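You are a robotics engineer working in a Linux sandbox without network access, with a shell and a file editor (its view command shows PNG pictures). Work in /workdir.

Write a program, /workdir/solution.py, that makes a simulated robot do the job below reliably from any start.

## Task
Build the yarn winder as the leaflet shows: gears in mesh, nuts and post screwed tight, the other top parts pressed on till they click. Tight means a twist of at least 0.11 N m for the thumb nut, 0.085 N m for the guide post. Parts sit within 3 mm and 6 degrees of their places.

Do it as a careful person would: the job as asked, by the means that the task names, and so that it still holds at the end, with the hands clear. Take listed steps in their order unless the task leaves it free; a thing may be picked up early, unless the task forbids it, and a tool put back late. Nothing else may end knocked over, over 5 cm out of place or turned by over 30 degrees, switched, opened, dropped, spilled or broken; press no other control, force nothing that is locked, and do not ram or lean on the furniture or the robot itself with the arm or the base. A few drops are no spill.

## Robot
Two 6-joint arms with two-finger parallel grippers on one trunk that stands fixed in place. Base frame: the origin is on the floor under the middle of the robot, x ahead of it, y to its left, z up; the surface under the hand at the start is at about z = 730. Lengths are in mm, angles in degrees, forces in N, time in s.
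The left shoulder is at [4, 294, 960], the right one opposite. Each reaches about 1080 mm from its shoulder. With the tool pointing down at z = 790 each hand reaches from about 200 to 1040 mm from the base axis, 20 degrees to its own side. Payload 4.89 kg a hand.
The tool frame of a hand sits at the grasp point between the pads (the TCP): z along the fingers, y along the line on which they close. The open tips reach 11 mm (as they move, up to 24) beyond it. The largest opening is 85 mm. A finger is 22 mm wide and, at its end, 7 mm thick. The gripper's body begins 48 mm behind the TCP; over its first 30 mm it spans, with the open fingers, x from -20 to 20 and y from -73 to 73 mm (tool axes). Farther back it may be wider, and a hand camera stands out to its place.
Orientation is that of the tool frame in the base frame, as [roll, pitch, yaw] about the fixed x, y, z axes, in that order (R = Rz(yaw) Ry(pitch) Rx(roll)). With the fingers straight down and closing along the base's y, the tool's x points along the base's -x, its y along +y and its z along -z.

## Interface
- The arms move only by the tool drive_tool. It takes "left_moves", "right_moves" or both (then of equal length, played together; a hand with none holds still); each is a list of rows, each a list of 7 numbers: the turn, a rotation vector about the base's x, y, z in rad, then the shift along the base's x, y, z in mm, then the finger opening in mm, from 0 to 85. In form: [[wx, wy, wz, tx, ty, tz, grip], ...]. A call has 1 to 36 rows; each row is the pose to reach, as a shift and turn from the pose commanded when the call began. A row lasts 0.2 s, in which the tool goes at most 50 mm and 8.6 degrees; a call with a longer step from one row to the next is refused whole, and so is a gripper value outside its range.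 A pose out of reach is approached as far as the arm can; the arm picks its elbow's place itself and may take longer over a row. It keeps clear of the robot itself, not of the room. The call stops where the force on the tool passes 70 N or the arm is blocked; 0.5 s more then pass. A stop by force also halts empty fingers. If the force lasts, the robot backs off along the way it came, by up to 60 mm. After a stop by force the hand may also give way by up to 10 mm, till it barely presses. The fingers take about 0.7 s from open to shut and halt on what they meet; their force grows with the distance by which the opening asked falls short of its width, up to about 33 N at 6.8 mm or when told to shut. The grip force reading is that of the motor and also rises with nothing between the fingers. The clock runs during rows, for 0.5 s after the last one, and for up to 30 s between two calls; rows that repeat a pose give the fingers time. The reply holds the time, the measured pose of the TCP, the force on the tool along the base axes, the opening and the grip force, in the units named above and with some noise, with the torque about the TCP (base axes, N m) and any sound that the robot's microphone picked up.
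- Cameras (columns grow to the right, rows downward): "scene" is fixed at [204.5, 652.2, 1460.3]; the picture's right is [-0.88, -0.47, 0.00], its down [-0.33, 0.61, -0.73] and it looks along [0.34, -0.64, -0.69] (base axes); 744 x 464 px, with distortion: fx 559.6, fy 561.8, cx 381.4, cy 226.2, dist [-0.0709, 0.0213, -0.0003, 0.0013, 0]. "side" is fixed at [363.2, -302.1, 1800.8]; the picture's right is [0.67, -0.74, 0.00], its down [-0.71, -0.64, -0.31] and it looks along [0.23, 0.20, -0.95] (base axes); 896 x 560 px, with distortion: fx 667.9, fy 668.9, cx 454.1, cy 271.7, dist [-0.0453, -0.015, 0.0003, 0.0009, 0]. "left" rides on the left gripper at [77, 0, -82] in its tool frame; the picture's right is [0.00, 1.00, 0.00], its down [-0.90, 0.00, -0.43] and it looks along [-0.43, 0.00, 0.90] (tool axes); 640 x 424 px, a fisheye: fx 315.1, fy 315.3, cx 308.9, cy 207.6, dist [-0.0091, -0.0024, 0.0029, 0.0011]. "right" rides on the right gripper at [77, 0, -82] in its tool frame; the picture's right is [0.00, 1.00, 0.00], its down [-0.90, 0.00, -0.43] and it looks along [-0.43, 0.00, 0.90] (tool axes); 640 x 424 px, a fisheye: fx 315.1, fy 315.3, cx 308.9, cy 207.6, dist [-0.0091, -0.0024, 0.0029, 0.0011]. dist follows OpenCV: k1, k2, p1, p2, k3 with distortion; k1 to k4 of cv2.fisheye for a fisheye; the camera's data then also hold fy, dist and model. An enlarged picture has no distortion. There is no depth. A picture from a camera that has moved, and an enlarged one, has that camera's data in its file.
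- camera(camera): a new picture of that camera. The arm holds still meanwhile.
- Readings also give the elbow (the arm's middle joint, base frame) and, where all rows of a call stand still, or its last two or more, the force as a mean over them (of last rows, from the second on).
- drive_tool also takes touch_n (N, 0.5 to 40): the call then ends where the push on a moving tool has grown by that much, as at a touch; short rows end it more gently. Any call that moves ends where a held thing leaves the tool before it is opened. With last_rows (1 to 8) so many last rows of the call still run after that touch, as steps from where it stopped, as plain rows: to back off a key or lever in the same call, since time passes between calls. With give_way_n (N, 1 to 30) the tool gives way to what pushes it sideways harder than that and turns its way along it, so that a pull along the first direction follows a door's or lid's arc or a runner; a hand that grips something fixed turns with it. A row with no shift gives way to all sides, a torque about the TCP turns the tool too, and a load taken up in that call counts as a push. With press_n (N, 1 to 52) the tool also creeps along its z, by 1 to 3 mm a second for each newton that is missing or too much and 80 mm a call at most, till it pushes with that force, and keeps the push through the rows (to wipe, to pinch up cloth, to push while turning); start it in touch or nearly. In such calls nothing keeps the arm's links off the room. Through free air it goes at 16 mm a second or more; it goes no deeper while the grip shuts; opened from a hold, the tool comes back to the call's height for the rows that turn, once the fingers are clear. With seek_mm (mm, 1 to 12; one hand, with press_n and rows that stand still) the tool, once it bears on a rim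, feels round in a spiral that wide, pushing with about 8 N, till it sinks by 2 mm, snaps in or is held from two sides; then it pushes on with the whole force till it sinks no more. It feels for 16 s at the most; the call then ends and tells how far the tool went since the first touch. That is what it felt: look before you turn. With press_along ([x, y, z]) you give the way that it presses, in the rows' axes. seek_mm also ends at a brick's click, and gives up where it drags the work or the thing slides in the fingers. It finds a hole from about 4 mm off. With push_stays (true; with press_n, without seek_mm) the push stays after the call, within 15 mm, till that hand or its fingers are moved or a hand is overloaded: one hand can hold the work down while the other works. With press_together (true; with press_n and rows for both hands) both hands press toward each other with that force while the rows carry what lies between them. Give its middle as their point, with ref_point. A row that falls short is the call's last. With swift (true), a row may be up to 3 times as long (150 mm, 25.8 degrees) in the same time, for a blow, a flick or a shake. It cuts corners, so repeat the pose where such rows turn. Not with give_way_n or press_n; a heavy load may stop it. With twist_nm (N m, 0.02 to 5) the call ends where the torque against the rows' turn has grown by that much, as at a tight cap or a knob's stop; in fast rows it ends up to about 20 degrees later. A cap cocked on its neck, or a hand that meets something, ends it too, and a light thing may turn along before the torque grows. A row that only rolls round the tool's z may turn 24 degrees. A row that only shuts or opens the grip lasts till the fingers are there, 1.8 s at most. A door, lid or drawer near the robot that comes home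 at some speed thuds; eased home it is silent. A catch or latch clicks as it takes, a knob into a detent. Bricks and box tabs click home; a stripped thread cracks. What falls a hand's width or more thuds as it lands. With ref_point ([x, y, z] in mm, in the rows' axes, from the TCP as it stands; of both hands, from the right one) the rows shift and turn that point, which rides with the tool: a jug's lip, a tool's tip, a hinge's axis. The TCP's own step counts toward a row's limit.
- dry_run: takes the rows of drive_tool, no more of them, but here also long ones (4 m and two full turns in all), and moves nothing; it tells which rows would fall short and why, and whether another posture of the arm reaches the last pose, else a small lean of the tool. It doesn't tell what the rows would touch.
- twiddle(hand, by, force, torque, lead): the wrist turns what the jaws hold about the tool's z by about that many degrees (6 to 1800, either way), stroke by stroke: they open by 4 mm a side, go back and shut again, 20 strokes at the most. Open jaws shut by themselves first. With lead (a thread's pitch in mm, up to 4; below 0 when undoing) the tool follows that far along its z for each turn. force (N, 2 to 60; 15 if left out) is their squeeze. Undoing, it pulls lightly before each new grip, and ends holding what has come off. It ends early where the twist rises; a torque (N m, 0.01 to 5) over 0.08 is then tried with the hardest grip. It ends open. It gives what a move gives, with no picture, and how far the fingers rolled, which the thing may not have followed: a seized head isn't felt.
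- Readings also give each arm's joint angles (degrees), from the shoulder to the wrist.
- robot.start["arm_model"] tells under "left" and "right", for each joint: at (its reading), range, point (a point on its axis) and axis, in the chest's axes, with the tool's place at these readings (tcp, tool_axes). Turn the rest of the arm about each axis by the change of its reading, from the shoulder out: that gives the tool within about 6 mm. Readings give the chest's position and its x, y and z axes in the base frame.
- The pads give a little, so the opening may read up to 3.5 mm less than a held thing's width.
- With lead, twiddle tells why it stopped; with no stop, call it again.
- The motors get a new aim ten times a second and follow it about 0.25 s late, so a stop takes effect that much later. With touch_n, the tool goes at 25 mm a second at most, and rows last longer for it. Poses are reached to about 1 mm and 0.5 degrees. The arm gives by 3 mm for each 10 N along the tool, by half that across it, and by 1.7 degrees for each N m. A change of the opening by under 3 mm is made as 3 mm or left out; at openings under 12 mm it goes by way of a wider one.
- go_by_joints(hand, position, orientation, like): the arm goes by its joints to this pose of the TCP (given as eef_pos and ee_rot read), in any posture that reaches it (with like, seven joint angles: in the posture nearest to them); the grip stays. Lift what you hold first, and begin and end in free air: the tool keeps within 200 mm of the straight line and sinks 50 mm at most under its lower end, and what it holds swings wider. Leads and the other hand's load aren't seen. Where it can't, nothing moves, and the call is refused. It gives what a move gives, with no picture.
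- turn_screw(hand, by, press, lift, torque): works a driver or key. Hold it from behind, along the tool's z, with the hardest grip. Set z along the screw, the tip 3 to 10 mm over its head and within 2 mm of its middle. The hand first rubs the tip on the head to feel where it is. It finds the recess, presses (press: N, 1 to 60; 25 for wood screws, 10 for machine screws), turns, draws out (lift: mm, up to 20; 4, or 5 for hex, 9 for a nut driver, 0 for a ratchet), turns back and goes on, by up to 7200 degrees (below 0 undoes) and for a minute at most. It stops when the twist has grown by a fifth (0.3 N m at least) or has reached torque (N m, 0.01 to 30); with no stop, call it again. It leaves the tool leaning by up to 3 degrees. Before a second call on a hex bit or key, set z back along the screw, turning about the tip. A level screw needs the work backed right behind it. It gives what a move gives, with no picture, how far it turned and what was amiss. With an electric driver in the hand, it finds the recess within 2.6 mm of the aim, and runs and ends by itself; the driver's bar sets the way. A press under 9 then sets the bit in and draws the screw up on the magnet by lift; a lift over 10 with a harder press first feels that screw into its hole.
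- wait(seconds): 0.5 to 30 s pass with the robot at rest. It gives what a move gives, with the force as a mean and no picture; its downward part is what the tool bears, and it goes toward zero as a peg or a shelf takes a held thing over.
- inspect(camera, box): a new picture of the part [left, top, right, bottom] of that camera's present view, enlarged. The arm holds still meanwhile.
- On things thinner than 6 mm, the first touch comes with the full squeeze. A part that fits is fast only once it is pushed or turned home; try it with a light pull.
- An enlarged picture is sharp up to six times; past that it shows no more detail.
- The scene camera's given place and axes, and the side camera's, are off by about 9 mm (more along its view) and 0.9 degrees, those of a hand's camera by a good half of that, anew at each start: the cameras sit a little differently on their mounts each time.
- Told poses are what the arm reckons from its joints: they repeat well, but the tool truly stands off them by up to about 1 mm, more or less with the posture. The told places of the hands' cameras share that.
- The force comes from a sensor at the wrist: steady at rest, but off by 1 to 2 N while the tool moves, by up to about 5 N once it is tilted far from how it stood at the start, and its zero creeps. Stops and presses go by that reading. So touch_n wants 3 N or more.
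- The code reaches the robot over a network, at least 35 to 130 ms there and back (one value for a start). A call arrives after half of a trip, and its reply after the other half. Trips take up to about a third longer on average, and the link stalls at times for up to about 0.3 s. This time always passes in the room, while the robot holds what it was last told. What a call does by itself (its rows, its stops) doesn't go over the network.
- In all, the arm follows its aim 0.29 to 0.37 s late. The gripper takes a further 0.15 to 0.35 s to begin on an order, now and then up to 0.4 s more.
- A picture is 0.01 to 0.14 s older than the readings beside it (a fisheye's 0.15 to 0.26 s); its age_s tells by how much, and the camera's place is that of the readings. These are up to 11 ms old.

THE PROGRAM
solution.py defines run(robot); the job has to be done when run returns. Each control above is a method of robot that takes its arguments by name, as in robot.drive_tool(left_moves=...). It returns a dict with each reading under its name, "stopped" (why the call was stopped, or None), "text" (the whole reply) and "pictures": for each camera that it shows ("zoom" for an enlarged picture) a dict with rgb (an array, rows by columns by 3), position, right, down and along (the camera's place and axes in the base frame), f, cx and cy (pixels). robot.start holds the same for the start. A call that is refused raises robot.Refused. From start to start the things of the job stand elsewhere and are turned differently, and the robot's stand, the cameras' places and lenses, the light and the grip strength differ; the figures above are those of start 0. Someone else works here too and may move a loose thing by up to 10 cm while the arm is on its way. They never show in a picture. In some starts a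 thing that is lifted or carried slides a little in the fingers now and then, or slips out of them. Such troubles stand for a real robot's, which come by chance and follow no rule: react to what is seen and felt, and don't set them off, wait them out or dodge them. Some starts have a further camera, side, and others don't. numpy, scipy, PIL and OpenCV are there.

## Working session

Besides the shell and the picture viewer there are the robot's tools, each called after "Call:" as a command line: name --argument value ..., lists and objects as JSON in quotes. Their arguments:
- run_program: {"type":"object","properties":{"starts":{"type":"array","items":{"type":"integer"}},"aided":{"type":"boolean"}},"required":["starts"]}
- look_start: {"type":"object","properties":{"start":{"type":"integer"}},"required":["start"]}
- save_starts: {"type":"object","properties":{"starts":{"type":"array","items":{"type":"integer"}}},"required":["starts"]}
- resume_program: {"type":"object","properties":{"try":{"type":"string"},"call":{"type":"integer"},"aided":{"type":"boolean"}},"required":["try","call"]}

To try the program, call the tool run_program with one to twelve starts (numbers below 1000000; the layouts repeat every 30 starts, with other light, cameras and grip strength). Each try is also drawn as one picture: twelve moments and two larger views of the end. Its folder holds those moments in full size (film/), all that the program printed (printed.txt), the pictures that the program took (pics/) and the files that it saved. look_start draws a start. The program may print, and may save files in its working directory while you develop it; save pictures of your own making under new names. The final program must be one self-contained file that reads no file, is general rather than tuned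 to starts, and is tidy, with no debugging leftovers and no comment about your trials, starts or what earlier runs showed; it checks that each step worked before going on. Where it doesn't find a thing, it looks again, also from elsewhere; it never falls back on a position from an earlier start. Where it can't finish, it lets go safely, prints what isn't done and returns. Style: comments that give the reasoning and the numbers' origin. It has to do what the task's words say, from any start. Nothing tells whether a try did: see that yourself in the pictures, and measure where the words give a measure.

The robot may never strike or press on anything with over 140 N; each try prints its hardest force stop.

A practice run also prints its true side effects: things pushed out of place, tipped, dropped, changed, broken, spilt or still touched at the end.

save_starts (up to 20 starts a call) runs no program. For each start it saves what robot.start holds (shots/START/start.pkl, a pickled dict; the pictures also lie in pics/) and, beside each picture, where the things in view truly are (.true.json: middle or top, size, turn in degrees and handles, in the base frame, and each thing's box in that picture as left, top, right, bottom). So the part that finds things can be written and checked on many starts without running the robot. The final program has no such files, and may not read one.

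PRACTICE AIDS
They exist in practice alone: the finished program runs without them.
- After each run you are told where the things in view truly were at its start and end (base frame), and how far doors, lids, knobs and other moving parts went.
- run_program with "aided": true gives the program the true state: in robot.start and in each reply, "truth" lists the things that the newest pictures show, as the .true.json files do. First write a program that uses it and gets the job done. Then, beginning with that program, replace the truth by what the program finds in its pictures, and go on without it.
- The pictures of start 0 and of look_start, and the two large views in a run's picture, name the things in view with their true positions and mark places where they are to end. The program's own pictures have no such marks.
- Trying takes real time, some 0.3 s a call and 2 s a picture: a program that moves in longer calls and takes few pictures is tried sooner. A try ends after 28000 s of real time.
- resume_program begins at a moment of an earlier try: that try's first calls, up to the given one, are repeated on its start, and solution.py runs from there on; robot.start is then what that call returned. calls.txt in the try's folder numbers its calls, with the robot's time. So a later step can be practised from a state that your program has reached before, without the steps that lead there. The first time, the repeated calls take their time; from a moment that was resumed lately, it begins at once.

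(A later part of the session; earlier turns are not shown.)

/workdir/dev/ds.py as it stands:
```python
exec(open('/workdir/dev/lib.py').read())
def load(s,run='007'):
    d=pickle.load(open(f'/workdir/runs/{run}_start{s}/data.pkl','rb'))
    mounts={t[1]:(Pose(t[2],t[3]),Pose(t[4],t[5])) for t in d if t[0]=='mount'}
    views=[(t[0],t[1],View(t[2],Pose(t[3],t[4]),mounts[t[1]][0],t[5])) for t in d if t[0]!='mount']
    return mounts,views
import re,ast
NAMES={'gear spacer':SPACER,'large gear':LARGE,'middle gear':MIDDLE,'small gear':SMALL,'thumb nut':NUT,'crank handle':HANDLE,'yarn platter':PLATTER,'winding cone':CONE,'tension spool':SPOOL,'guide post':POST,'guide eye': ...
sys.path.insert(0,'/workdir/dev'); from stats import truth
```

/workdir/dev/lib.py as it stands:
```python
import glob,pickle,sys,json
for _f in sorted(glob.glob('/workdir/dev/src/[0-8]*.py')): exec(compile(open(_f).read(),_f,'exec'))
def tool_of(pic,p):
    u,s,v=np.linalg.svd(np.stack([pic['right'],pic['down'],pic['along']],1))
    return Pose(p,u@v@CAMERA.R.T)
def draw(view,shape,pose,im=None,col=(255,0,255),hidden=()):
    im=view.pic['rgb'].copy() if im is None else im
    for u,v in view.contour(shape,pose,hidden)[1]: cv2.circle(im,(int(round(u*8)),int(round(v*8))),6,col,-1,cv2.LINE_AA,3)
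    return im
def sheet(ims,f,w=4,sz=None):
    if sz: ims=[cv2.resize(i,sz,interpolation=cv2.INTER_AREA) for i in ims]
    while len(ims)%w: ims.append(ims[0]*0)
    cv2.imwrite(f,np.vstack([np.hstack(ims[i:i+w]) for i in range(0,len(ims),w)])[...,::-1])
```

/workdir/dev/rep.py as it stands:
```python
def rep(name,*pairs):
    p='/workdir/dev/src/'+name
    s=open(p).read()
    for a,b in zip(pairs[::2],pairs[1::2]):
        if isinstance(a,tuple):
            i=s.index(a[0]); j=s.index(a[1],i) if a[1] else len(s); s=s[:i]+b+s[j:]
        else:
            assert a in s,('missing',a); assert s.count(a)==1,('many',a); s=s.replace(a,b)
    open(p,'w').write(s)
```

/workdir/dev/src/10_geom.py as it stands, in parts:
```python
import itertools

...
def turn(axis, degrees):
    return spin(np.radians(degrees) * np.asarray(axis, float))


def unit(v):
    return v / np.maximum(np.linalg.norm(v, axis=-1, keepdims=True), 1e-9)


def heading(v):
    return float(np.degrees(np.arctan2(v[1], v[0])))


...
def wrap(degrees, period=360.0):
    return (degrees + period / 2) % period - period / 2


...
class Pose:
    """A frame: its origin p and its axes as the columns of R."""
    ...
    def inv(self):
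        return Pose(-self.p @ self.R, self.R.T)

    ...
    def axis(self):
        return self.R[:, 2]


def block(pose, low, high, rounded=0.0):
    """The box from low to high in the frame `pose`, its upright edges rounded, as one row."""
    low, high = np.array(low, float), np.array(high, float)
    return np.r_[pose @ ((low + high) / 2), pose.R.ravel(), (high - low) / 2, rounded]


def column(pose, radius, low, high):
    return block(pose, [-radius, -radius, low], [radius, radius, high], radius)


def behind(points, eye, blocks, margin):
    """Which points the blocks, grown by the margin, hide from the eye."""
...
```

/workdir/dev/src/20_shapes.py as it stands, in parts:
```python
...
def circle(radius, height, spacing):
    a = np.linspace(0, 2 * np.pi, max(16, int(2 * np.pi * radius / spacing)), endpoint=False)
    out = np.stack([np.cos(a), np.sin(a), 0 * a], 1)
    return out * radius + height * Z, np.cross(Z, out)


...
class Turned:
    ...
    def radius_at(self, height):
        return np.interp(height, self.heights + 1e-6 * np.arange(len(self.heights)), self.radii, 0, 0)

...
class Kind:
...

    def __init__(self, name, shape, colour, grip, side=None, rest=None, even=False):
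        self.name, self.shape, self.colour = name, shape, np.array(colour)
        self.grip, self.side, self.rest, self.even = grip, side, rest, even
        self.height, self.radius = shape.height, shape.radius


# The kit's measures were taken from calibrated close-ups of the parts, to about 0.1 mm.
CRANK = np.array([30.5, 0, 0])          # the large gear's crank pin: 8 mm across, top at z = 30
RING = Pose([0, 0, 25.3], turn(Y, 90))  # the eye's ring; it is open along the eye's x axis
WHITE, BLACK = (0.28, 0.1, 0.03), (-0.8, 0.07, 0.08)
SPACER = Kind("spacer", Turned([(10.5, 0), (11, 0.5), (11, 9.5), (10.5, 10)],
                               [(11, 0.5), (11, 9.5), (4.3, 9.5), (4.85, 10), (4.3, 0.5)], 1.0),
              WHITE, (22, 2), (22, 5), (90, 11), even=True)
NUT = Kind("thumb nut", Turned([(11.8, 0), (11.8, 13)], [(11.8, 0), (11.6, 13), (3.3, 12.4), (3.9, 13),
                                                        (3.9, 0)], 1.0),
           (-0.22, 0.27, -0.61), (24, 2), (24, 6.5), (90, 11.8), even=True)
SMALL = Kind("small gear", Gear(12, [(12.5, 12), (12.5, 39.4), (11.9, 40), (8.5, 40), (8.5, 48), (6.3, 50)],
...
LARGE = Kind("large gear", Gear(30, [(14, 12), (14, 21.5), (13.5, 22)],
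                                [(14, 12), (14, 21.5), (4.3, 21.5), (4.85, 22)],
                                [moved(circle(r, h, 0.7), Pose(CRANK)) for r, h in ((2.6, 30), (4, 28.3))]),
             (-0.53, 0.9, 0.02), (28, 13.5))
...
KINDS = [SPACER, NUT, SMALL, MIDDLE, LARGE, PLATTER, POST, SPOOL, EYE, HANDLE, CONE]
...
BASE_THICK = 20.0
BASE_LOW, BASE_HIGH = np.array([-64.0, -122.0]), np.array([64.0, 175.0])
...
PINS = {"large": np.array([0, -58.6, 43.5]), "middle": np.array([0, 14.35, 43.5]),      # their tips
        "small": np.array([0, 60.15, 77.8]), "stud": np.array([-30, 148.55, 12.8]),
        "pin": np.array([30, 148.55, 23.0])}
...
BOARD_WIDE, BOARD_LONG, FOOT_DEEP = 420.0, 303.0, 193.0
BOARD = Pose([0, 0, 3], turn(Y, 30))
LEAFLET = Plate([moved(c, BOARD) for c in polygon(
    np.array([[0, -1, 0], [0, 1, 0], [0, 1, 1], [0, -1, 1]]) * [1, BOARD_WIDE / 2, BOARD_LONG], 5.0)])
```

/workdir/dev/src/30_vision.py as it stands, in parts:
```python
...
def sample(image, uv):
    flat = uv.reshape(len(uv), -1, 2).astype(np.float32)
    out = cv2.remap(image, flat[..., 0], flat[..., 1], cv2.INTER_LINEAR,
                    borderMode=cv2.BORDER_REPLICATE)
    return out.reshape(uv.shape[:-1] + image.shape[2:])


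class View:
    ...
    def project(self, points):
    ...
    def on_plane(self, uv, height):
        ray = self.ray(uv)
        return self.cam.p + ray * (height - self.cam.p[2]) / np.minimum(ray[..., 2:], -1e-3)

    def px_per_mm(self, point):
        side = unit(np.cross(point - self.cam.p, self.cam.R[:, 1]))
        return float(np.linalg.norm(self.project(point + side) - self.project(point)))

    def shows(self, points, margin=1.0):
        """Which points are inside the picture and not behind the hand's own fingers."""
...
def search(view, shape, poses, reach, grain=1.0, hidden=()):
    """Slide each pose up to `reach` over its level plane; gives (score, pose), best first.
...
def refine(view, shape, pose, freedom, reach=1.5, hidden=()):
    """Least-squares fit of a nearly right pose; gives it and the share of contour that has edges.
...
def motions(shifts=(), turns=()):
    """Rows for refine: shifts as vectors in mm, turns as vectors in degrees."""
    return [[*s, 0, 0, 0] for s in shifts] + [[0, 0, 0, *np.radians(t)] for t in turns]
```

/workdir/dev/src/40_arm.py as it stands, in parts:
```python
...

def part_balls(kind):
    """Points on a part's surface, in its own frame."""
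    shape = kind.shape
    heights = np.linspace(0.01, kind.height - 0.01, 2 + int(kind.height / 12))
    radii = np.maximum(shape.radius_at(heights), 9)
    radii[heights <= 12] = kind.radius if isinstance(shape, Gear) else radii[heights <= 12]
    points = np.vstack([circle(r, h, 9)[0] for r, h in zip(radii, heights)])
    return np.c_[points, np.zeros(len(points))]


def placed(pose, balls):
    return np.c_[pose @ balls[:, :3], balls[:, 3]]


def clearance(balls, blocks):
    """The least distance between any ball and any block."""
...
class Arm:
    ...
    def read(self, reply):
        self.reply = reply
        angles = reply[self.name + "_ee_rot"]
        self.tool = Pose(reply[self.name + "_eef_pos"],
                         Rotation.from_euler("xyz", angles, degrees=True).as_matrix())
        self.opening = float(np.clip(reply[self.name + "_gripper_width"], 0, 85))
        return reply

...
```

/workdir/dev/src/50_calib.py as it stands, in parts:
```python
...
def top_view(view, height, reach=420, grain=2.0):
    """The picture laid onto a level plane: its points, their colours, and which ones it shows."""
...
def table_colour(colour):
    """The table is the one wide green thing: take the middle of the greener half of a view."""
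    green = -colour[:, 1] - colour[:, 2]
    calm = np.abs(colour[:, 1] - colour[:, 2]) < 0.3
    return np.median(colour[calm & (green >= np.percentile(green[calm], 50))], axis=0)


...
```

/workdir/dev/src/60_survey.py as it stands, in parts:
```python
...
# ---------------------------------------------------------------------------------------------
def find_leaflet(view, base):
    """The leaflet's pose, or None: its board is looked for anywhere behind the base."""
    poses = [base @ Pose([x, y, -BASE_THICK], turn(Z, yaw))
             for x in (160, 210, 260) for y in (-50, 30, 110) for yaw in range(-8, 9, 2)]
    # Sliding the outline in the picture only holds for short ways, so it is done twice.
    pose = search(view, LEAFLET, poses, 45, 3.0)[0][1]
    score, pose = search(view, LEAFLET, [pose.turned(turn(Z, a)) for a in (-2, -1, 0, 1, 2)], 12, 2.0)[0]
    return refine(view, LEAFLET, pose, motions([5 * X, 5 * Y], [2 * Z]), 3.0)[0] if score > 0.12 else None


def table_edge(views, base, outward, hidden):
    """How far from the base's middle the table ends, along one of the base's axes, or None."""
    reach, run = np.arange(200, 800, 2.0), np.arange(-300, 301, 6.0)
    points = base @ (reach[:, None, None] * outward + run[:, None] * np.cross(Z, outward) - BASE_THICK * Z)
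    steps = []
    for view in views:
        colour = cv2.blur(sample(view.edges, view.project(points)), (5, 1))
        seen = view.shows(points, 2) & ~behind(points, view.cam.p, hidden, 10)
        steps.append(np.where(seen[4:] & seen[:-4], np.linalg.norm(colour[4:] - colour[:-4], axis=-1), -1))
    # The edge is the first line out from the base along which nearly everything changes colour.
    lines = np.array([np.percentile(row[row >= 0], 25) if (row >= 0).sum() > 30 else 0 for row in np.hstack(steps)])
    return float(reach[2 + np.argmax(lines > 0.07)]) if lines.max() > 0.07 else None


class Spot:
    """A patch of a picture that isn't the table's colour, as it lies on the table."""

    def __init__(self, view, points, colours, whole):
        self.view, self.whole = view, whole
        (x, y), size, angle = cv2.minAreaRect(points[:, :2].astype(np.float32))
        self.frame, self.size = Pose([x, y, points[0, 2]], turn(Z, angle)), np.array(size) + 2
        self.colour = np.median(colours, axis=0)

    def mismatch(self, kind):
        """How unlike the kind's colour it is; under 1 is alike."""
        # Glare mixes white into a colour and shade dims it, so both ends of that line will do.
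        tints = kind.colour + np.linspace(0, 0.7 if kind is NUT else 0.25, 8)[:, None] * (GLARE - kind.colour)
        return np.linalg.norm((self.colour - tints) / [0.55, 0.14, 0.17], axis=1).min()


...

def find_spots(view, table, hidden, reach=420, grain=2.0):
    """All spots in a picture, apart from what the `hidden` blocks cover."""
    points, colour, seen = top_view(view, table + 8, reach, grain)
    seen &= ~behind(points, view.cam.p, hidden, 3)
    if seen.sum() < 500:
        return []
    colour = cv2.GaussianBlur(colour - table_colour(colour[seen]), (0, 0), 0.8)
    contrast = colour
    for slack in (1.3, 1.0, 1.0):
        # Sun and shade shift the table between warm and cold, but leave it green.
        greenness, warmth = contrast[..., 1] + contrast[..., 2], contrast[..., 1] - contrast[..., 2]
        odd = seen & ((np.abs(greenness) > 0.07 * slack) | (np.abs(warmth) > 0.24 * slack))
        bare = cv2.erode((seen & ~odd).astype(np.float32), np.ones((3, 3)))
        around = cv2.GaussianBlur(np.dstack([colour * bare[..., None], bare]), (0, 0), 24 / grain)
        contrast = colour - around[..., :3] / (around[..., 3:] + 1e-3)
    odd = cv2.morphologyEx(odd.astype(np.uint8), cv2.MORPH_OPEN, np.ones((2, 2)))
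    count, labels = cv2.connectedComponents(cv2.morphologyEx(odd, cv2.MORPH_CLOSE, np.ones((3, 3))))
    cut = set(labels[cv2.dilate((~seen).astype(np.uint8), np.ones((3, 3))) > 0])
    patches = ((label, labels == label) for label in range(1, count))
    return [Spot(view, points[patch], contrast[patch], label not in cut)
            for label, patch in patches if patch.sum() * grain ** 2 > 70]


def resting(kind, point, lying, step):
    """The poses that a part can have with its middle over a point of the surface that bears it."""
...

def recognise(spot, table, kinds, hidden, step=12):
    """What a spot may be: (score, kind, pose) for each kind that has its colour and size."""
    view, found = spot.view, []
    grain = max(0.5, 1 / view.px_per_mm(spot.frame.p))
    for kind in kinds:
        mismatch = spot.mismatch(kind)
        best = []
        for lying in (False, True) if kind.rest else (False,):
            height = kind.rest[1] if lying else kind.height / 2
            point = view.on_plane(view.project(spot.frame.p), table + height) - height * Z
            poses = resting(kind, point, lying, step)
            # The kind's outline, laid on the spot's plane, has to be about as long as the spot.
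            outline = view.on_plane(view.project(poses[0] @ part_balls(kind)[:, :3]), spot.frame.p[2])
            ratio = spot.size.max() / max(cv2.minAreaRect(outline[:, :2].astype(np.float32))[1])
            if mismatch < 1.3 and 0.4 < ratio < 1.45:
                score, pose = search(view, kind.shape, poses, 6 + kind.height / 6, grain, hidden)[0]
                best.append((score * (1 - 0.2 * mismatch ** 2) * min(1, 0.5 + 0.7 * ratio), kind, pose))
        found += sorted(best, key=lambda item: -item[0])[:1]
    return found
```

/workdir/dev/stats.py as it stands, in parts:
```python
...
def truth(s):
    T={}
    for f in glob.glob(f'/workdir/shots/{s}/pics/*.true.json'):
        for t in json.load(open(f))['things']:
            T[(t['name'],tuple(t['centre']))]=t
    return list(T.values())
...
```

View /tmp/o.png

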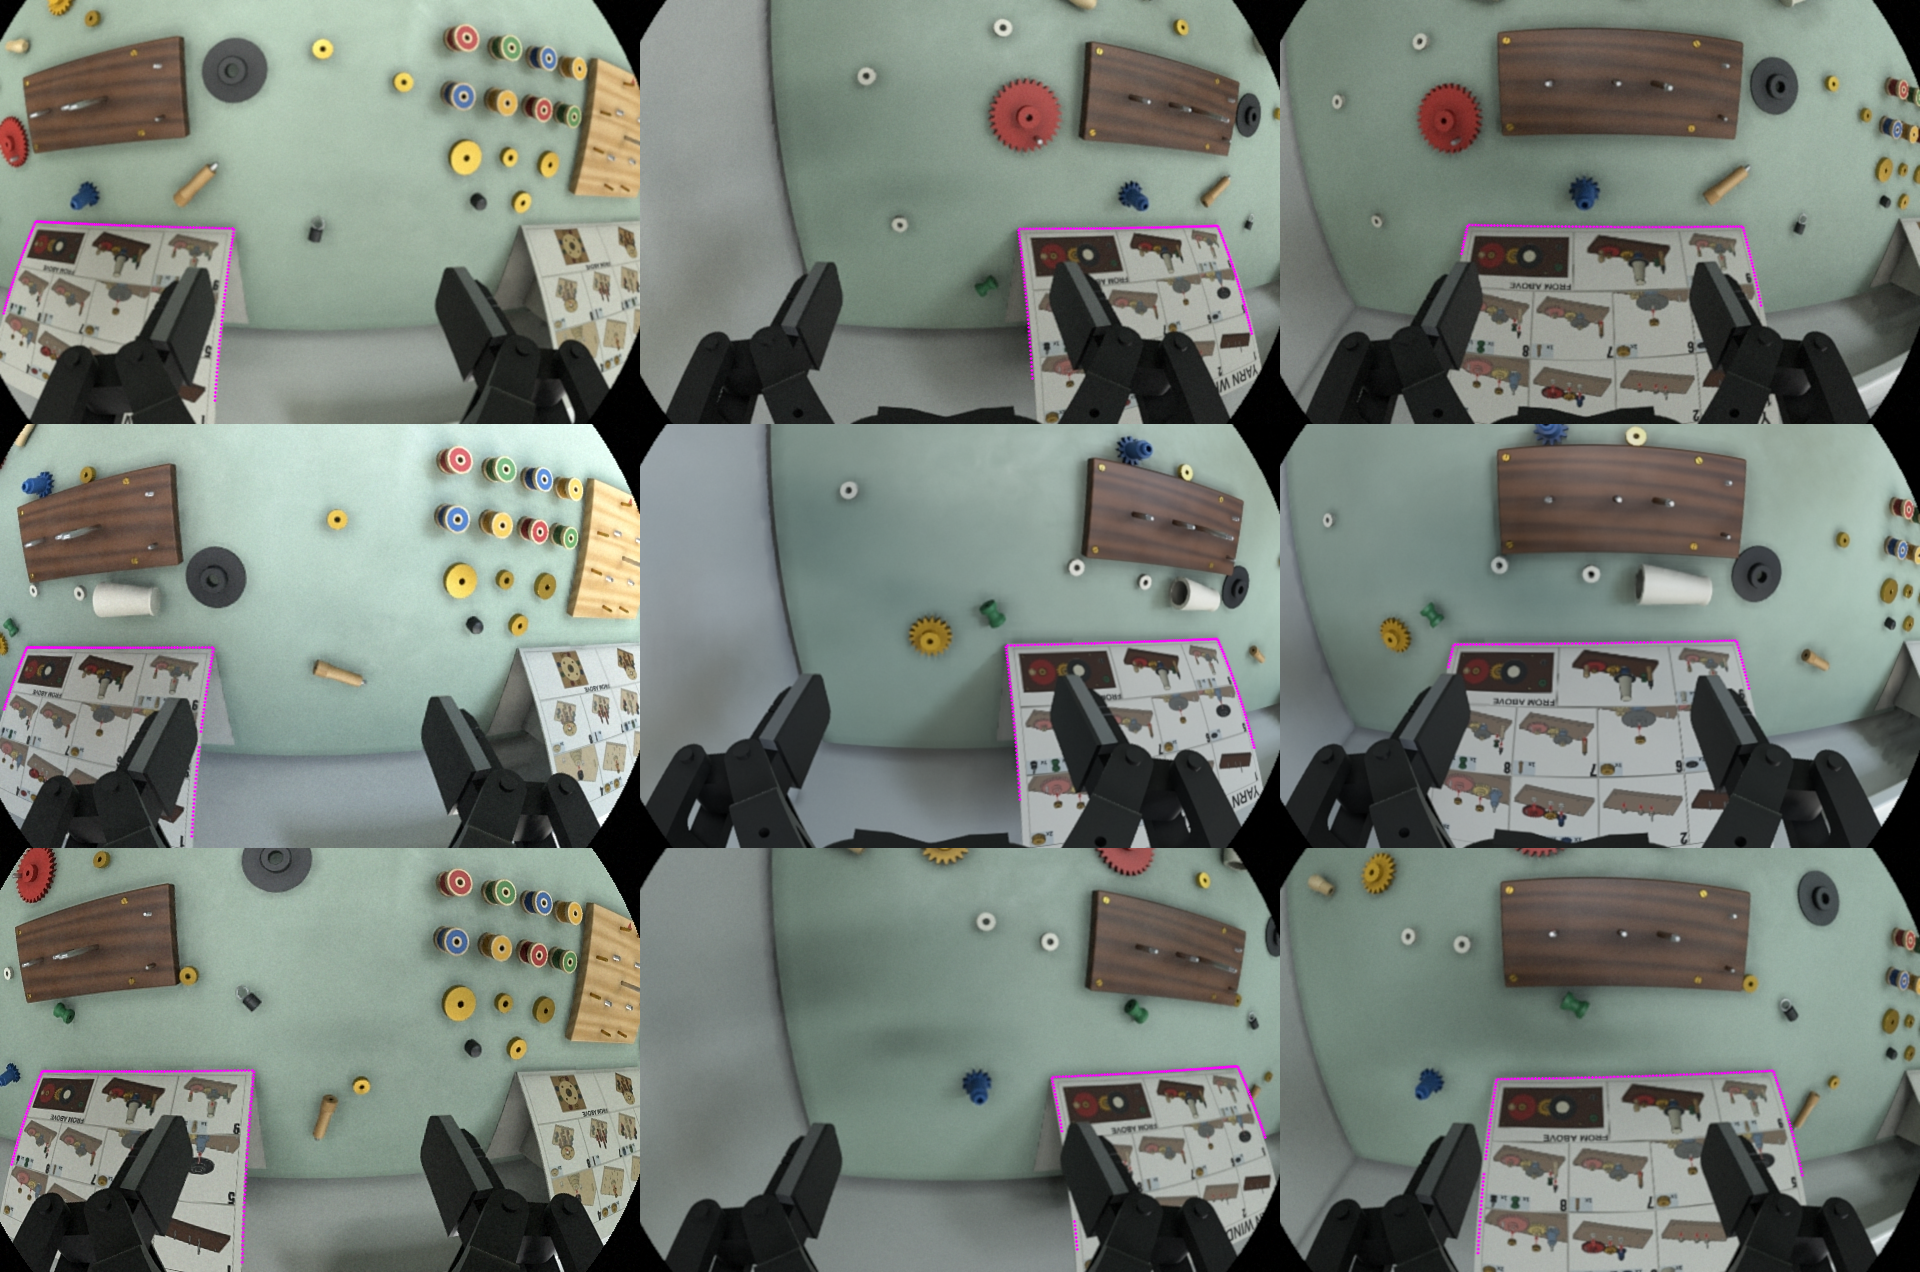

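```bash
cd /workdir && python3 - <<'EOF'
exec(open('/workdir/dev/rep.py').read())
rep('60_survey.py',("def find_leaflet(","def table_edge("),'''def find_leaflet(view, base):
    """The leaflet's pose, or None: its board is looked for anywhere behind the base."""
    # Its print has bolder edges than its white rim, so only the loss of the table's green counts.
    _, colour, seen = top_view(view, base.p[2] - BASE_THICK, 250, 5.0)
    greenness = cv2.GaussianBlur(view.colour - table_colour(colour[seen]), (0, 0), 1.0)[..., 1:].sum(-1)
    view = copy.copy(view)
    view.edges = np.clip(greenness, 0.02, 0.11)[..., None] * np.float32([2, 2, 2])
    poses = [base @ Pose([x, y, -BASE_THICK], turn(Z, yaw))
             for x in (160, 210, 260) for y in range(-60, 121, 30) for yaw in range(-8, 9, 2)]
    score, pose = search(view, LEAFLET, poses, 28, 3.0)[0]
    return refine(view, LEAFLET, pose, motions([9 * X, 9 * Y], [2 * Z]), 8.0)[0] if score > 0.2 else None


''')
rep('10_geom.py',"import itertools","import copy\nimport itertools")
EOF
cat > /tmp/a.py <<'EOF'
exec(open('/workdir/dev/ds.py').read())
import time
ims=[]
for s in range(12):
    m,vs=load(s); T=truth(s); base=m['left'][1]
    sv=[v for t,a,v in vs if t=='survey']
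    t0=time.process_time()
    lf=find_leaflet(sv[-1],base)
    tl=[t for t in T if t['name']=='yarn winder leaflet']
    print(s,(lf@[96.5,0,0]).round(1),round(heading(lf.R[:,0]),1),[(t['centre'],t['yaw']+90) for t in tl][:1],(base.inv()@lf.p).round(),round(time.process_time()-t0,1))
    ims.append(draw(sv[-2],LEAFLET,lf)[180:,320:])
sheet(ims,'/tmp/o.png',6)
EOF
python3 /tmp/a.py
```

```text
0 [918.3 -28.3 729.5] 0.6 [([917.0, -32.0, 863.0], 0.0)] [202.  16. -20.] 0.2
1 [954.7  26.8 729.3] 0.3 [] [188.  71. -20.] 0.2
2 [964.1 -20.7 730.4] 0.1 [] [198.  25. -20.] 0.2
3 [1052.3  -42.6  728.8] 1.8 [] [185. 104. -20.] 0.2
4 [ 912.9 -123.8  729.3] 0.4 [] [197.  19. -20.] 0.2
5 [1013.4  -69.6  729.4] 0.4 [] [197.  26. -20.] 0.2
6 [ 907.5 -151.6  729.7] 0.6 [([909.0, -152.0, 863.0], 1.0)] [191.  -7. -20.] 0.2
7 [ 913.3 -118.1  729.7] 0.3 [] [197.  27. -20.] 0.2
8 [944.8 -49.  729.4] 2.2 [] [179.  -6. -20.] 0.2
9 [959.8   6.8 729.6] 0.4 [([960.0, 10.0, 863.0], 1.0)] [193.  53. -20.] 0.2
10 [ 964.  -118.   729.8] 0.0 [] [197.  28. -20.] 0.2
11 [1054.3   -6.3  729.3] -0.4 [] [188.  40. -20.] 0.2
```

View /tmp/o.png

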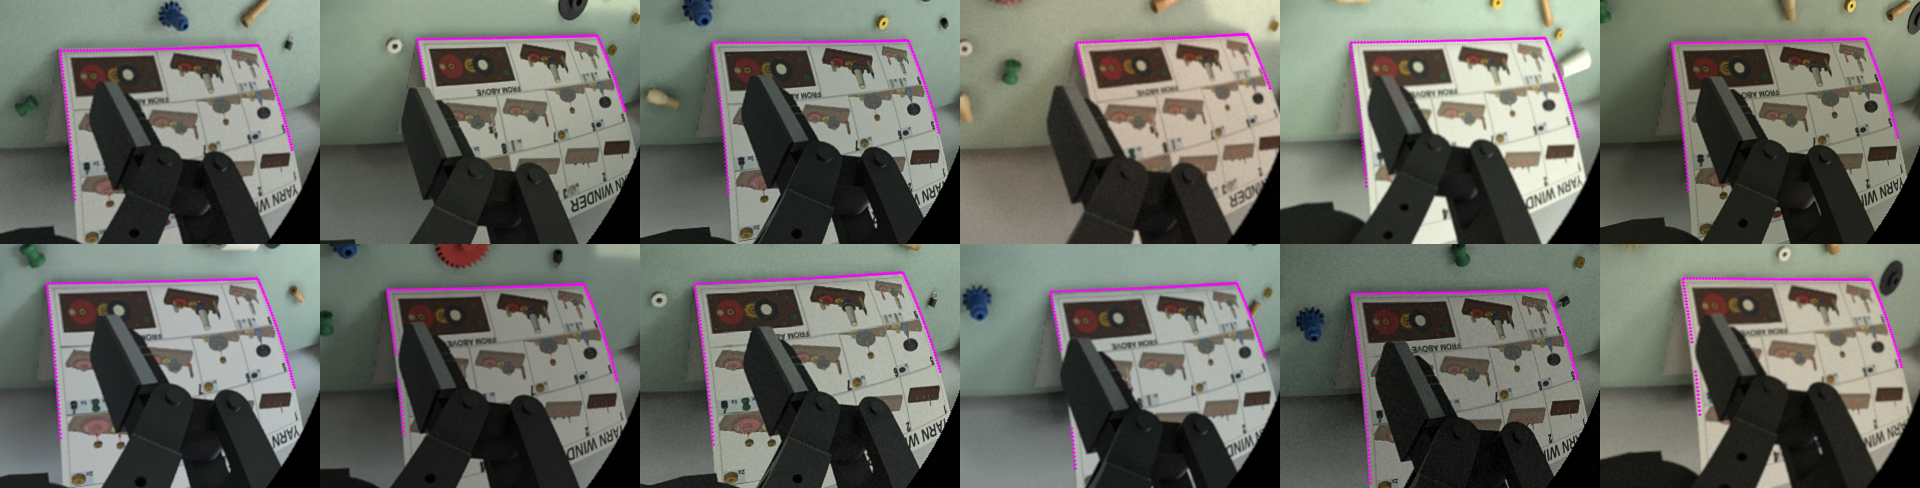

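```bash
cd /workdir && python3 - <<'EOF'
exec(open('/workdir/dev/rep.py').read())
rep('60_survey.py',"for y in range(-60, 121, 30)","for y in range(-90, 181, 30)")
rep('20_shapes.py','''    def __init__(self, name, shape, colour, grip, side=None, rest=None, even=False):
        self.name, self.shape, self.colour = name, shape, np.array(colour)
''','''    def __init__(self, name, shape, colour, grip, side=None, rest=None, even=False, count=1):
        self.name, self.shape, self.colour, self.count = name, shape, np.array(colour), count
''',"(22, 5), (90, 11), even=True)","(22, 5), (90, 11), even=True, count=3)","(90, 11.8), even=True)","(90, 11.8), even=True, count=3)",
'''        self.height, self.radius = shape.height, shape.radius
''','''        self.height, self.radius = shape.height, shape.radius
        # A few stacked cylinders (radius, low, high) that enclose it.
        self.bulk = []
        for low in np.arange(0, self.height):
            radius = self.radius if isinstance(shape, Gear) and low < 12 else shape.radius_at(low + 0.5)
            radius = max(radius, 9.3) if shape.radii[-1] == 0 else radius       # the eye's ring
            if self.bulk and abs(radius - self.bulk[-1][0]) < 4.2:
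                self.bulk[-1] = max(radius, self.bulk[-1][0]), self.bulk[-1][1], low + 1
            else:
                self.bulk.append((radius, low, low + 1))
        self.surface = np.vstack([circle(radius, height, 9)[0] for radius, low, high in self.bulk
                                  for height in np.linspace(low, high, 2 + int((high - low) / 15))])
''')
rep('40_arm.py',("def part_balls(","def placed("),"")
rep('60_survey.py',"poses[0] @ part_balls(kind)[:, :3]","poses[0] @ kind.surface")
EOF
cat >> dev/src/60_survey.py <<'EOF'
class Thing:
    """One part of the kit."""

    def __init__(self, kind, pose):
        self.kind, self.pose = kind, pose
        self.mounted = False

    @property
    def middle(self):
        return self.pose @ self.kind.shape.middle

    @property
    def upright(self):
        return self.pose.axis[2] > 0.9

    def blocks(self):
        blocks = [column(self.pose, *cylinder) for cylinder in self.kind.bulk]
        if self.kind is LARGE:
            blocks.append(column(self.pose @ Pose(CRANK), 4, 12, 30))
        return blocks


class Bench:
    """What is known of the table and the things on it."""

    def __init__(self, base, leaflet, right, near):
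        self.base, self.table = base, base.p[2] - BASE_THICK
        self.things, self.strangers = [], []
        self.winder = [block(base, [*BASE_LOW, -BASE_THICK], [*BASE_HIGH, 0])]
        self.pins = {name: column(base @ Pose(tip * [1, 1, 0]), 4, 0, tip[2]) for name, tip in PINS.items()}
        # The leaflet's stand is loose, so it gets 6 mm more all round for the error of its fit.
        wide = BOARD_WIDE / 2 + 6
        self.row = (base.inv() @ leaflet.p)[0]
        rear = self.row + FOOT_DEEP + 10
        self.room = [block(leaflet @ BOARD, [-6, -wide, -6], [40, wide, BOARD_LONG + 6]),
                     block(leaflet, [0, -wide, 0], [FOOT_DEEP + 6, wide, 8]),
                     block(leaflet, [130, -wide, 0], [FOOT_DEEP + 6, wide, 230]),
                     # Beyond the table's right edge and behind the leaflet there may be walls.
                     block(base, [-2000, -2000, -800], [2000, -right, 2000]),
                     block(base, [rear, -2000, -800], [2000, 2000, 2000])]
        self.floor = block(base, [-2000, -2000, -40], [10 - near, 2000, -8])
        self.limits = np.array([-near, -right]), np.array([rear, 2000])

    def fixed(self):
        """Blocks for the base with all that is on it."""
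        mounted = [row for thing in self.things if thing.mounted for row in thing.blocks()]
        return self.winder + list(self.pins.values()) + mounted

    def obstacles(self, *apart):
        loose = [row for thing in self.things if thing not in apart for row in thing.blocks()]
        return self.winder + list(self.pins.values()) + loose + self.room + self.strangers

    def spots(self, view, reach=420):
        return find_spots(view, self.table, self.fixed() + self.room + [self.floor], reach)

    def take_stock(self, views):
        """Match the spots in these views with the parts that are still wanted; gives those not found."""
        self.things = [thing for thing in self.things if thing.mounted]
        wanted = {kind: kind.count - sum(thing.kind is kind for thing in self.things) for kind in KINDS}
        spots = [spot for view in views for spot in self.spots(view)]
        guesses = [guess for spot in spots if spot.whole for guess in
                   recognise(spot, self.table, [kind for kind in KINDS if wanted[kind]], self.fixed())]
        places = np.array([pose @ kind.shape.middle for _, kind, pose in guesses]).reshape(-1, 3)
        ranked = []
        for (score, kind, pose), place in zip(guesses, places):
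            # Each picture has a vote on what lies at a place: glare can whiten brass in one of them.
            votes = {k: 0.0 for k in KINDS}
            for i in np.flatnonzero(np.linalg.norm(places - place, axis=1) < 14):
                votes[guesses[i][1]] += guesses[i][0] ** 2
            # Other kits have like parts, but farther from this base.
            far = max(0.0, np.linalg.norm(place - self.base.p) - 430)
            if score > 0.2 and votes[kind] == max(votes.values()):
                ranked.append((score - far / 400, Thing(kind, pose)))
        for _, thing in sorted(ranked, key=lambda item: -item[0]):
            taken = [row for other in self.things for row in other.blocks()]
            if wanted[thing.kind] and clearance(np.r_[thing.middle, 8][None], taken) > 0:
                self.things.append(thing)
                wanted[thing.kind] -= 1
        self.strangers = []
        known = [row for thing in self.things for row in thing.blocks()]
        for spot in spots:
            if spot.size.min() > 13 and not behind(spot.frame.p[None], spot.view.cam.p, known, 6)[0]:
                # Strange things are low, but for those in a row with the leaflet: other leaflets.
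                tall = (self.base.inv() @ spot.frame.p)[0] > self.row + 20 and spot.size.max() > 90
                self.strangers.append(block(spot.frame, [*(-spot.size / 2), -8], [*(spot.size / 2), 280 if tall else 35]))
        return [kind for kind in KINDS if wanted[kind]]


EOF
cat >> dev/ds.py <<'EOF'
def bench_of(s):
    m,vs=load(s); base=m['left'][1]
    sv=[v for t,a,v in vs if t=='survey']
    lf=find_leaflet(sv[-1],base)
    hid=[block(base,[*BASE_LOW,-20],[*BASE_HIGH,0]),block(lf@BOARD,[0,-210,0],[3,210,303]),block(lf,[0,-210,0],[193,210,3])]
    b=Bench(base,lf,table_edge(sv,base,-Y,hid),table_edge(sv,base,-X,hid))
    return b,sv,b.take_stock(sv)
def plan_view(b,sz=0.4):
    im=np.full((int(1000*sz),int(1600*sz),3),255,np.uint8)
    def px(p): return np.stack([(850-p[...,1])*sz,(1250-p[...,0])*sz],-1)
    def box(row,col):
        c=np.array(list(itertools.product((-1,1),repeat=3)))*row[12:15]@row[3:12].reshape(3,3).T+row[:3]
        cv2.polylines(im,[cv2.convexHull(px(c).astype(np.int32))],True,col)
    for r in b.room+b.winder: box(r,(0,0,0))
    for r in b.strangers: box(r,(255,0,0) if r[14]>100 else (255,150,0))
    for t in b.things:
        for r in t.blocks(): box(r,(0,0,255))
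    return im
EOF
cat > /tmp/a.py <<'EOF'
exec(open('/workdir/dev/ds.py').read())
import time
ims=[]
for s in range(12):
    t0=time.process_time()
    b,sv,miss=bench_of(s); T=truth(s)
    out=[]
    for th in b.things:
        c=min([t for t in T if NAMES.get(t['name']) is th.kind],key=lambda t:np.linalg.norm(t['centre']-th.middle),default=None)
        e=np.linalg.norm(c['centre'][:2]-th.middle[:2]) if c else -1
        da=wrap(heading(th.pose.axis)-c['yaw'],180 if th.kind.even else 360) if c and c['tilt']>10 else 0
        if e>3.5 or e<0 or abs(da)>12 or th.upright!=(c['tilt']<10): out.append(f"{th.kind.name} e={e:.0f} da={da:.0f} up={th.upright}")
    print(s,[k.name for k in miss],len(b.strangers),round(time.process_time()-t0,1),out)
    ims.append(plan_view(b))
    pickle.dump([(t.kind.name,t.pose.p,t.pose.R) for t in b.things],open(f'/tmp/things{s}.pkl','wb'))
sheet(ims,'/tmp/o.png',3,(560,350))
EOF
python3 /tmp/a.py
```

```text
0 [] 16 7.9 ['platter e=4 da=0 up=True', 'crank handle e=2 da=177 up=False', 'small gear e=8 da=0 up=False', 'guide eye e=10 da=-155 up=False', 'tension spool e=2 da=-89 up=False']
1 ['spacer'] 26 8.5 ['crank handle e=1 da=176 up=False', 'guide eye e=462 da=-7 up=True', 'small gear e=12 da=0 up=False', 'tension spool e=1 da=-89 up=False']
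2 ['spacer'] 23 8.5 ['crank handle e=3 da=178 up=False', 'guide eye e=7 da=-74 up=False', 'small gear e=11 da=0 up=False', 'tension spool e=1 da=86 up=False']
3 [] 21 7.0 ['guide post e=17 da=-115 up=True', 'crank handle e=1 da=175 up=False', 'small gear e=12 da=0 up=False', 'guide eye e=10 da=8 up=True', 'tension spool e=2 da=-84 up=False', 'spacer e=237 da=0 up=False', 'winding cone e=2 da=-84 up=False']
4 [] 15 9.2 ['platter e=11 da=0 up=True', 'crank handle e=3 da=178 up=False', 'middle gear e=4 da=0 up=True', 'small gear e=11 da=0 up=False', 'tension spool e=2 da=84 up=False', 'guide eye e=6 da=-144 up=False']
5 [] 17 9.4 ['crank handle e=3 da=177 up=False', 'guide post e=4 da=7 up=False', 'tension spool e=2 da=88 up=False', 'guide eye e=11 da=-25 up=True']
6 ['small gear'] 23 9.2 ['winding cone e=2 da=84 up=False', 'crank handle e=2 da=178 up=False', 'guide post e=3 da=82 up=False', 'tension spool e=2 da=-89 up=False', 'guide eye e=12 da=-18 up=True']
7 [] 19 9.9 ['crank handle e=1 da=-179 up=False', 'small gear e=8 da=0 up=False', 'guide post e=460 da=41 up=True', 'tension spool e=4 da=86 up=True', 'guide eye e=7 da=-73 up=True']
8 [] 14 10.0 ['crank handle e=4 da=177 up=False', 'guide eye e=14 da=-156 up=False', 'tension spool e=1 da=87 up=False']
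9 [] 19 9.9 ['tension spool e=2 da=-89 up=False', 'small gear e=9 da=0 up=False', 'crank handle e=197 da=-55 up=True', 'guide eye e=10 da=135 up=False']
10 [] 15 9.5 ['crank handle e=1 da=178 up=False', 'tension spool e=1 da=-90 up=False', 'small gear e=8 da=0 up=False', 'guide eye e=3 da=-54 up=False']
11 ['large gear'] 21 7.5 ['small gear e=13 da=0 up=False', 'crank handle e=1 da=177 up=False', 'tension spool e=0 da=84 up=False', 'guide eye e=7 da=-124 up=False']
```

View /tmp/o.png

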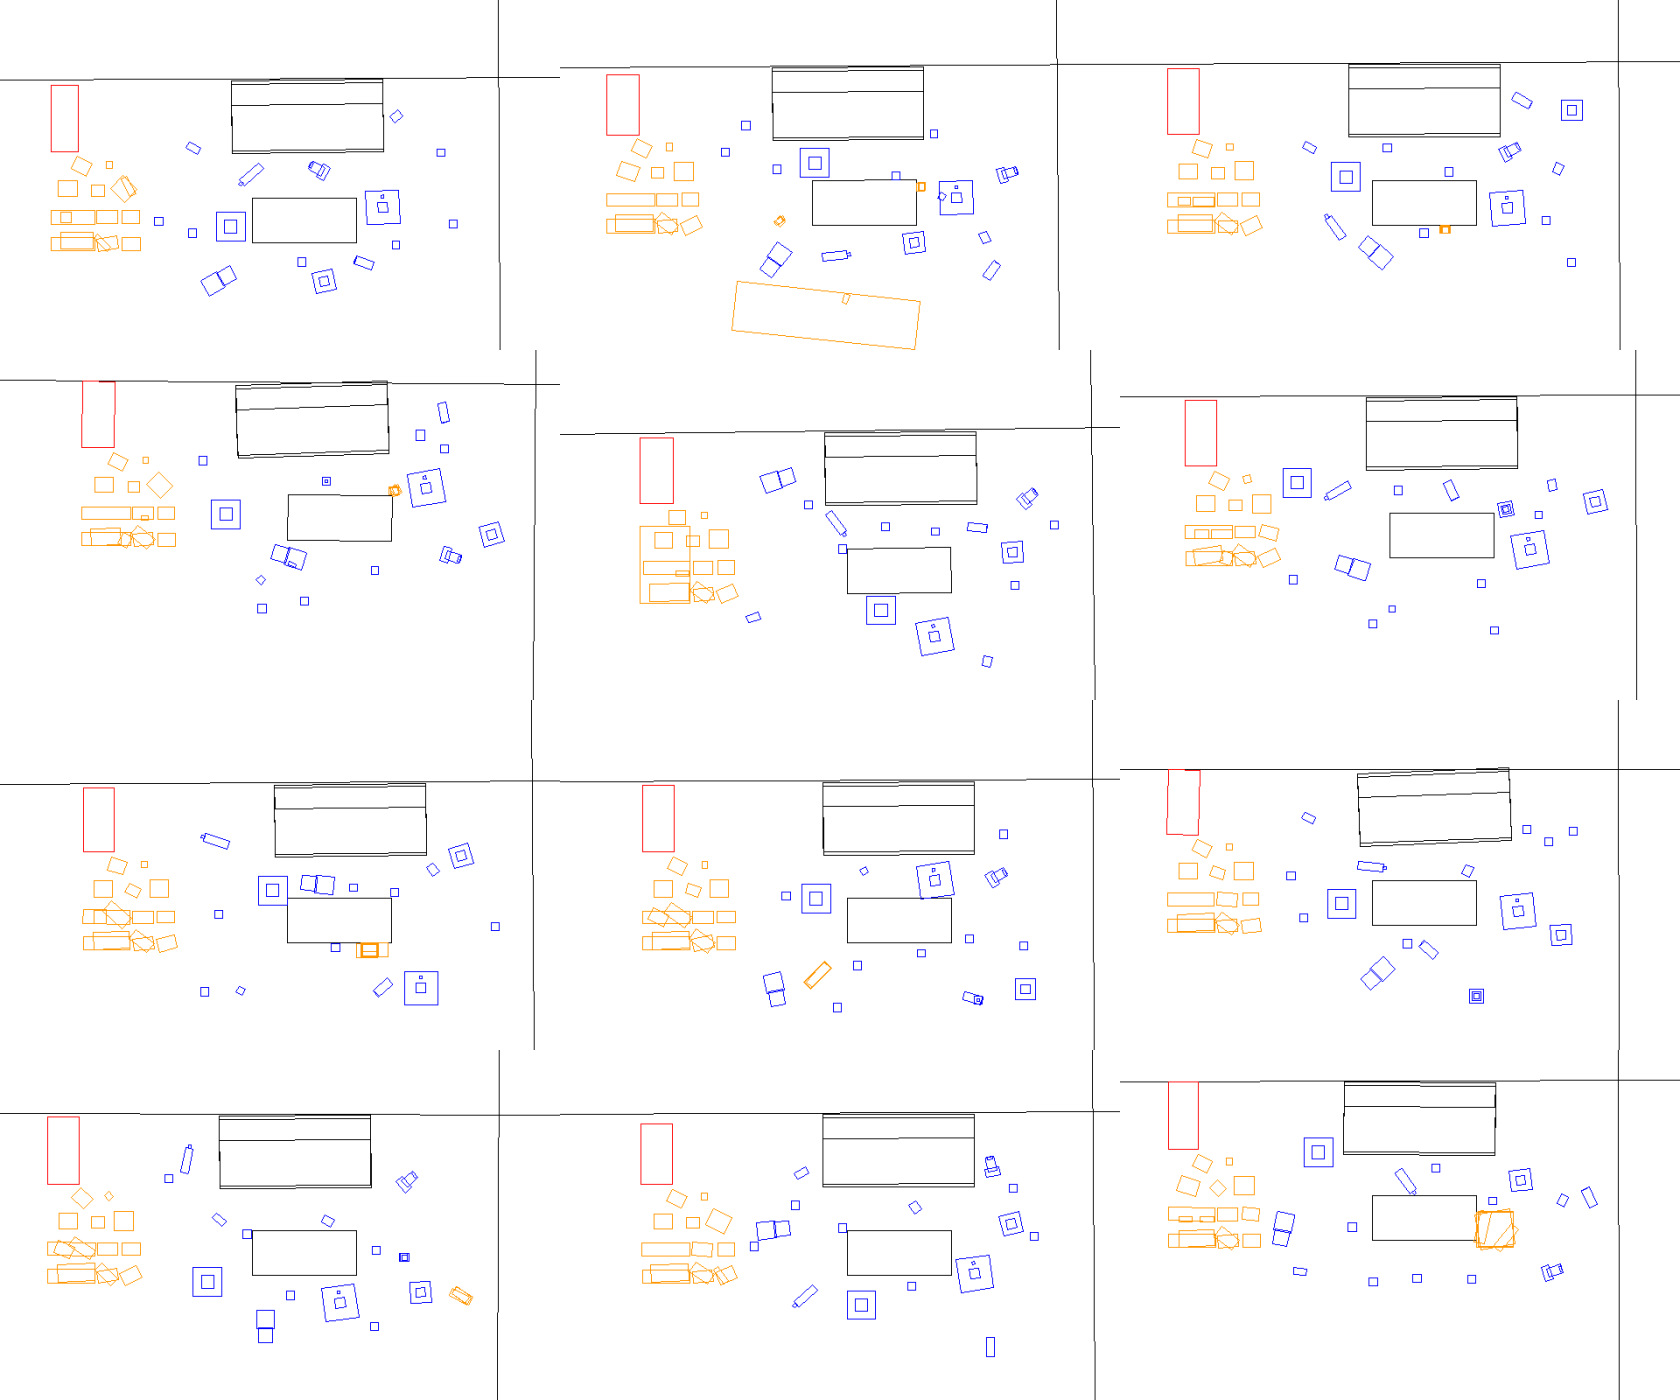

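```bash
cd /workdir && python3 - <<'EOF'
exec(open('/workdir/dev/rep.py').read())
rep('60_survey.py',("    def mismatch(self, kind):","def find_spots("),'''
def mismatch(colour, kind):
    """How unlike a kind's colour this one is, both less the table's; under 1 is alike."""
    # Glare mixes white into a colour, most of all on brass.
    glare = np.linspace(0, 0.7 if kind is NUT else 0.25, 8)[:, None]
    tints = kind.colour + glare * (np.array([0.5, 0.08, 0.05]) - kind.colour)
    return np.linalg.norm((colour - tints) / [0.55, 0.14, 0.17], axis=1).min()


''',("def recognise(","class Thing:"),'''def propose(spot, table, kinds, hidden):
    """What a spot may be: (kind, pose) for each kind and way of resting that has its colour and size."""
    view, found = spot.view, []
    grain = max(0.5, 1 / view.px_per_mm(spot.frame.p))
    for kind in (kind for kind in kinds if mismatch(spot.colour, kind) < 1.4):
        for lying in (False, True) if kind.rest else (False,):
            height = kind.rest[1] if lying else kind.height / 2
            point = view.on_plane(view.project(spot.frame.p), table + height) - height * Z
            poses = resting(kind, point, lying, 12)
            # The kind's outline, laid on the spot's plane, has to be about as long as the spot.
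            outline = view.on_plane(view.project(poses[0] @ kind.surface), spot.frame.p[2])
            length = max(cv2.minAreaRect(outline[:, :2].astype(np.float32))[1])
            if 0.4 < spot.size.max() / length < 1.45:
                reach = 5 + max(0.0, length - spot.size.max()) / 2
                found.append((kind, search(view, kind.shape, poses, reach, grain, hidden)[0][1]))
    return found


def likeness(view, kind, pose, hidden):
    """How well a picture bears out a part in this pose, from 0 to 1; None if it doesn't show the place."""
    middle = pose @ kind.shape.middle
    inside = pose @ (kind.surface * [0.7, 0.7, 0.8] + kind.shape.middle / 5)
    shown = view.shows(inside, 2) & ~behind(inside, view.cam.p, hidden, 0)
    if shown.mean() < 0.8 or unit(view.cam.p - middle)[2] < 0.6:
        return None
    around = np.vstack([circle(max(kind.radius, kind.height / 2) + gap, 0, 5)[0] for gap in (15, 35)]) + middle
    table = table_colour(sample(view.colour, view.project(around[view.shows(around, 2)])))
    colour = np.median(sample(view.colour, view.project(inside[shown])), axis=0) - table
    edges = search(view, kind.shape, [pose], 2.5, max(0.5, 1 / view.px_per_mm(middle)), hidden)[0][0]
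    return edges / (1 + 0.3 * mismatch(colour, kind) ** 3)


''',("        guesses = [guess for spot in spots if spot.whole","        self.strangers = []\n        known"),'''        hidden, ranked = self.fixed() + self.room, []
        for spot in spots:
            for kind, pose in propose(spot, self.table, [kind for kind in KINDS if wanted[kind]], hidden):
                # One picture can mislead (glare whitens brass, a slant view lays a tall part down).
                scores = [likeness(view, kind, pose, hidden) for view in views]
                scores = [score for score in scores if score is not None]
                # Other kits have like parts, but farther from this base.
                far = max(0.0, np.linalg.norm(pose.p - self.base.p) - 430)
                ranked.append((sum(scores) / (len(scores) + 0.3) - far / 500, Thing(kind, pose)))
        # Large parts come first among equals, as a detail of one can look like a small part.
        for score, thing in sorted(ranked, key=lambda item: -item[0] * item[1].kind.height ** 0.1):
            taken = [row for other in self.things for row in other.blocks()]
            if score > 0.15 and wanted[thing.kind] and clearance(thing.balls(), taken) > 0 \\
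                    and all(clearance(other.balls(), thing.blocks()) > 0 for other in self.things):
                self.things.append(thing); thing.score=score
                wanted[thing.kind] -= 1
''','''    def blocks(self):
        blocks = [column(self.pose, *cylinder)''','''    def balls(self):
        points = self.pose @ self.kind.surface
        return np.c_[points, np.zeros(len(points))]

    def blocks(self):
        blocks = [column(self.pose, *cylinder)''',
"    def __init__(self, view, points, colours, whole):\n        self.view, self.whole = view, whole\n","    def __init__(self, view, points, colours):\n        self.view = view\n",
"    cut = set(labels[cv2.dilate((~seen).astype(np.uint8), np.ones((3, 3))) > 0])\n    patches = ((label, labels == label) for label in range(1, count))\n    return [Spot(view, points[patch], contrast[patch], label not in cut)\n            for label, patch in patches if patch.sum() * grain ** 2 > 70]",
"    patches = (labels == label for label in range(1, count))\n    return [Spot(view, points[patch], contrast[patch]) for patch in patches if patch.sum() * grain ** 2 > 50]")
EOF
sed -i 's/if e>3.5 or e<0 or abs(da)>12 or th.upright/if e>5 or e<0 or th.score<0.25 or th.upright/; s/da={da:.0f}/sc={th.score:.2f}/' /tmp/a.py; python3 /tmp/a.py
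```

```text
0 [] 16 21.4 ['guide eye e=10 sc=0.30 up=False', 'tension spool e=2 sc=0.25 up=False', 'large gear e=2 sc=0.24 up=True']
1 [] 16 21.0 []
2 [] 16 23.0 ['middle gear e=1 sc=0.24 up=True']
3 [] 16 14.1 ['large gear e=2 sc=0.22 up=True']
4 [] 15 19.2 ['small gear e=12 sc=0.27 up=False', 'guide eye e=6 sc=0.24 up=False', 'large gear e=1 sc=0.21 up=True']
5 [] 17 16.9 []
6 [] 16 23.3 ['guide eye e=13 sc=0.31 up=True', 'large gear e=2 sc=0.25 up=True']
7 [] 16 22.4 []
8 [] 14 20.4 ['guide eye e=11 sc=0.33 up=False']
9 [] 16 20.4 []
10 [] 15 16.9 []
11 [] 16 14.0 ['tension spool e=7 sc=0.29 up=True', 'guide eye e=7 sc=0.27 up=False', 'large gear e=1 sc=0.24 up=True']
```

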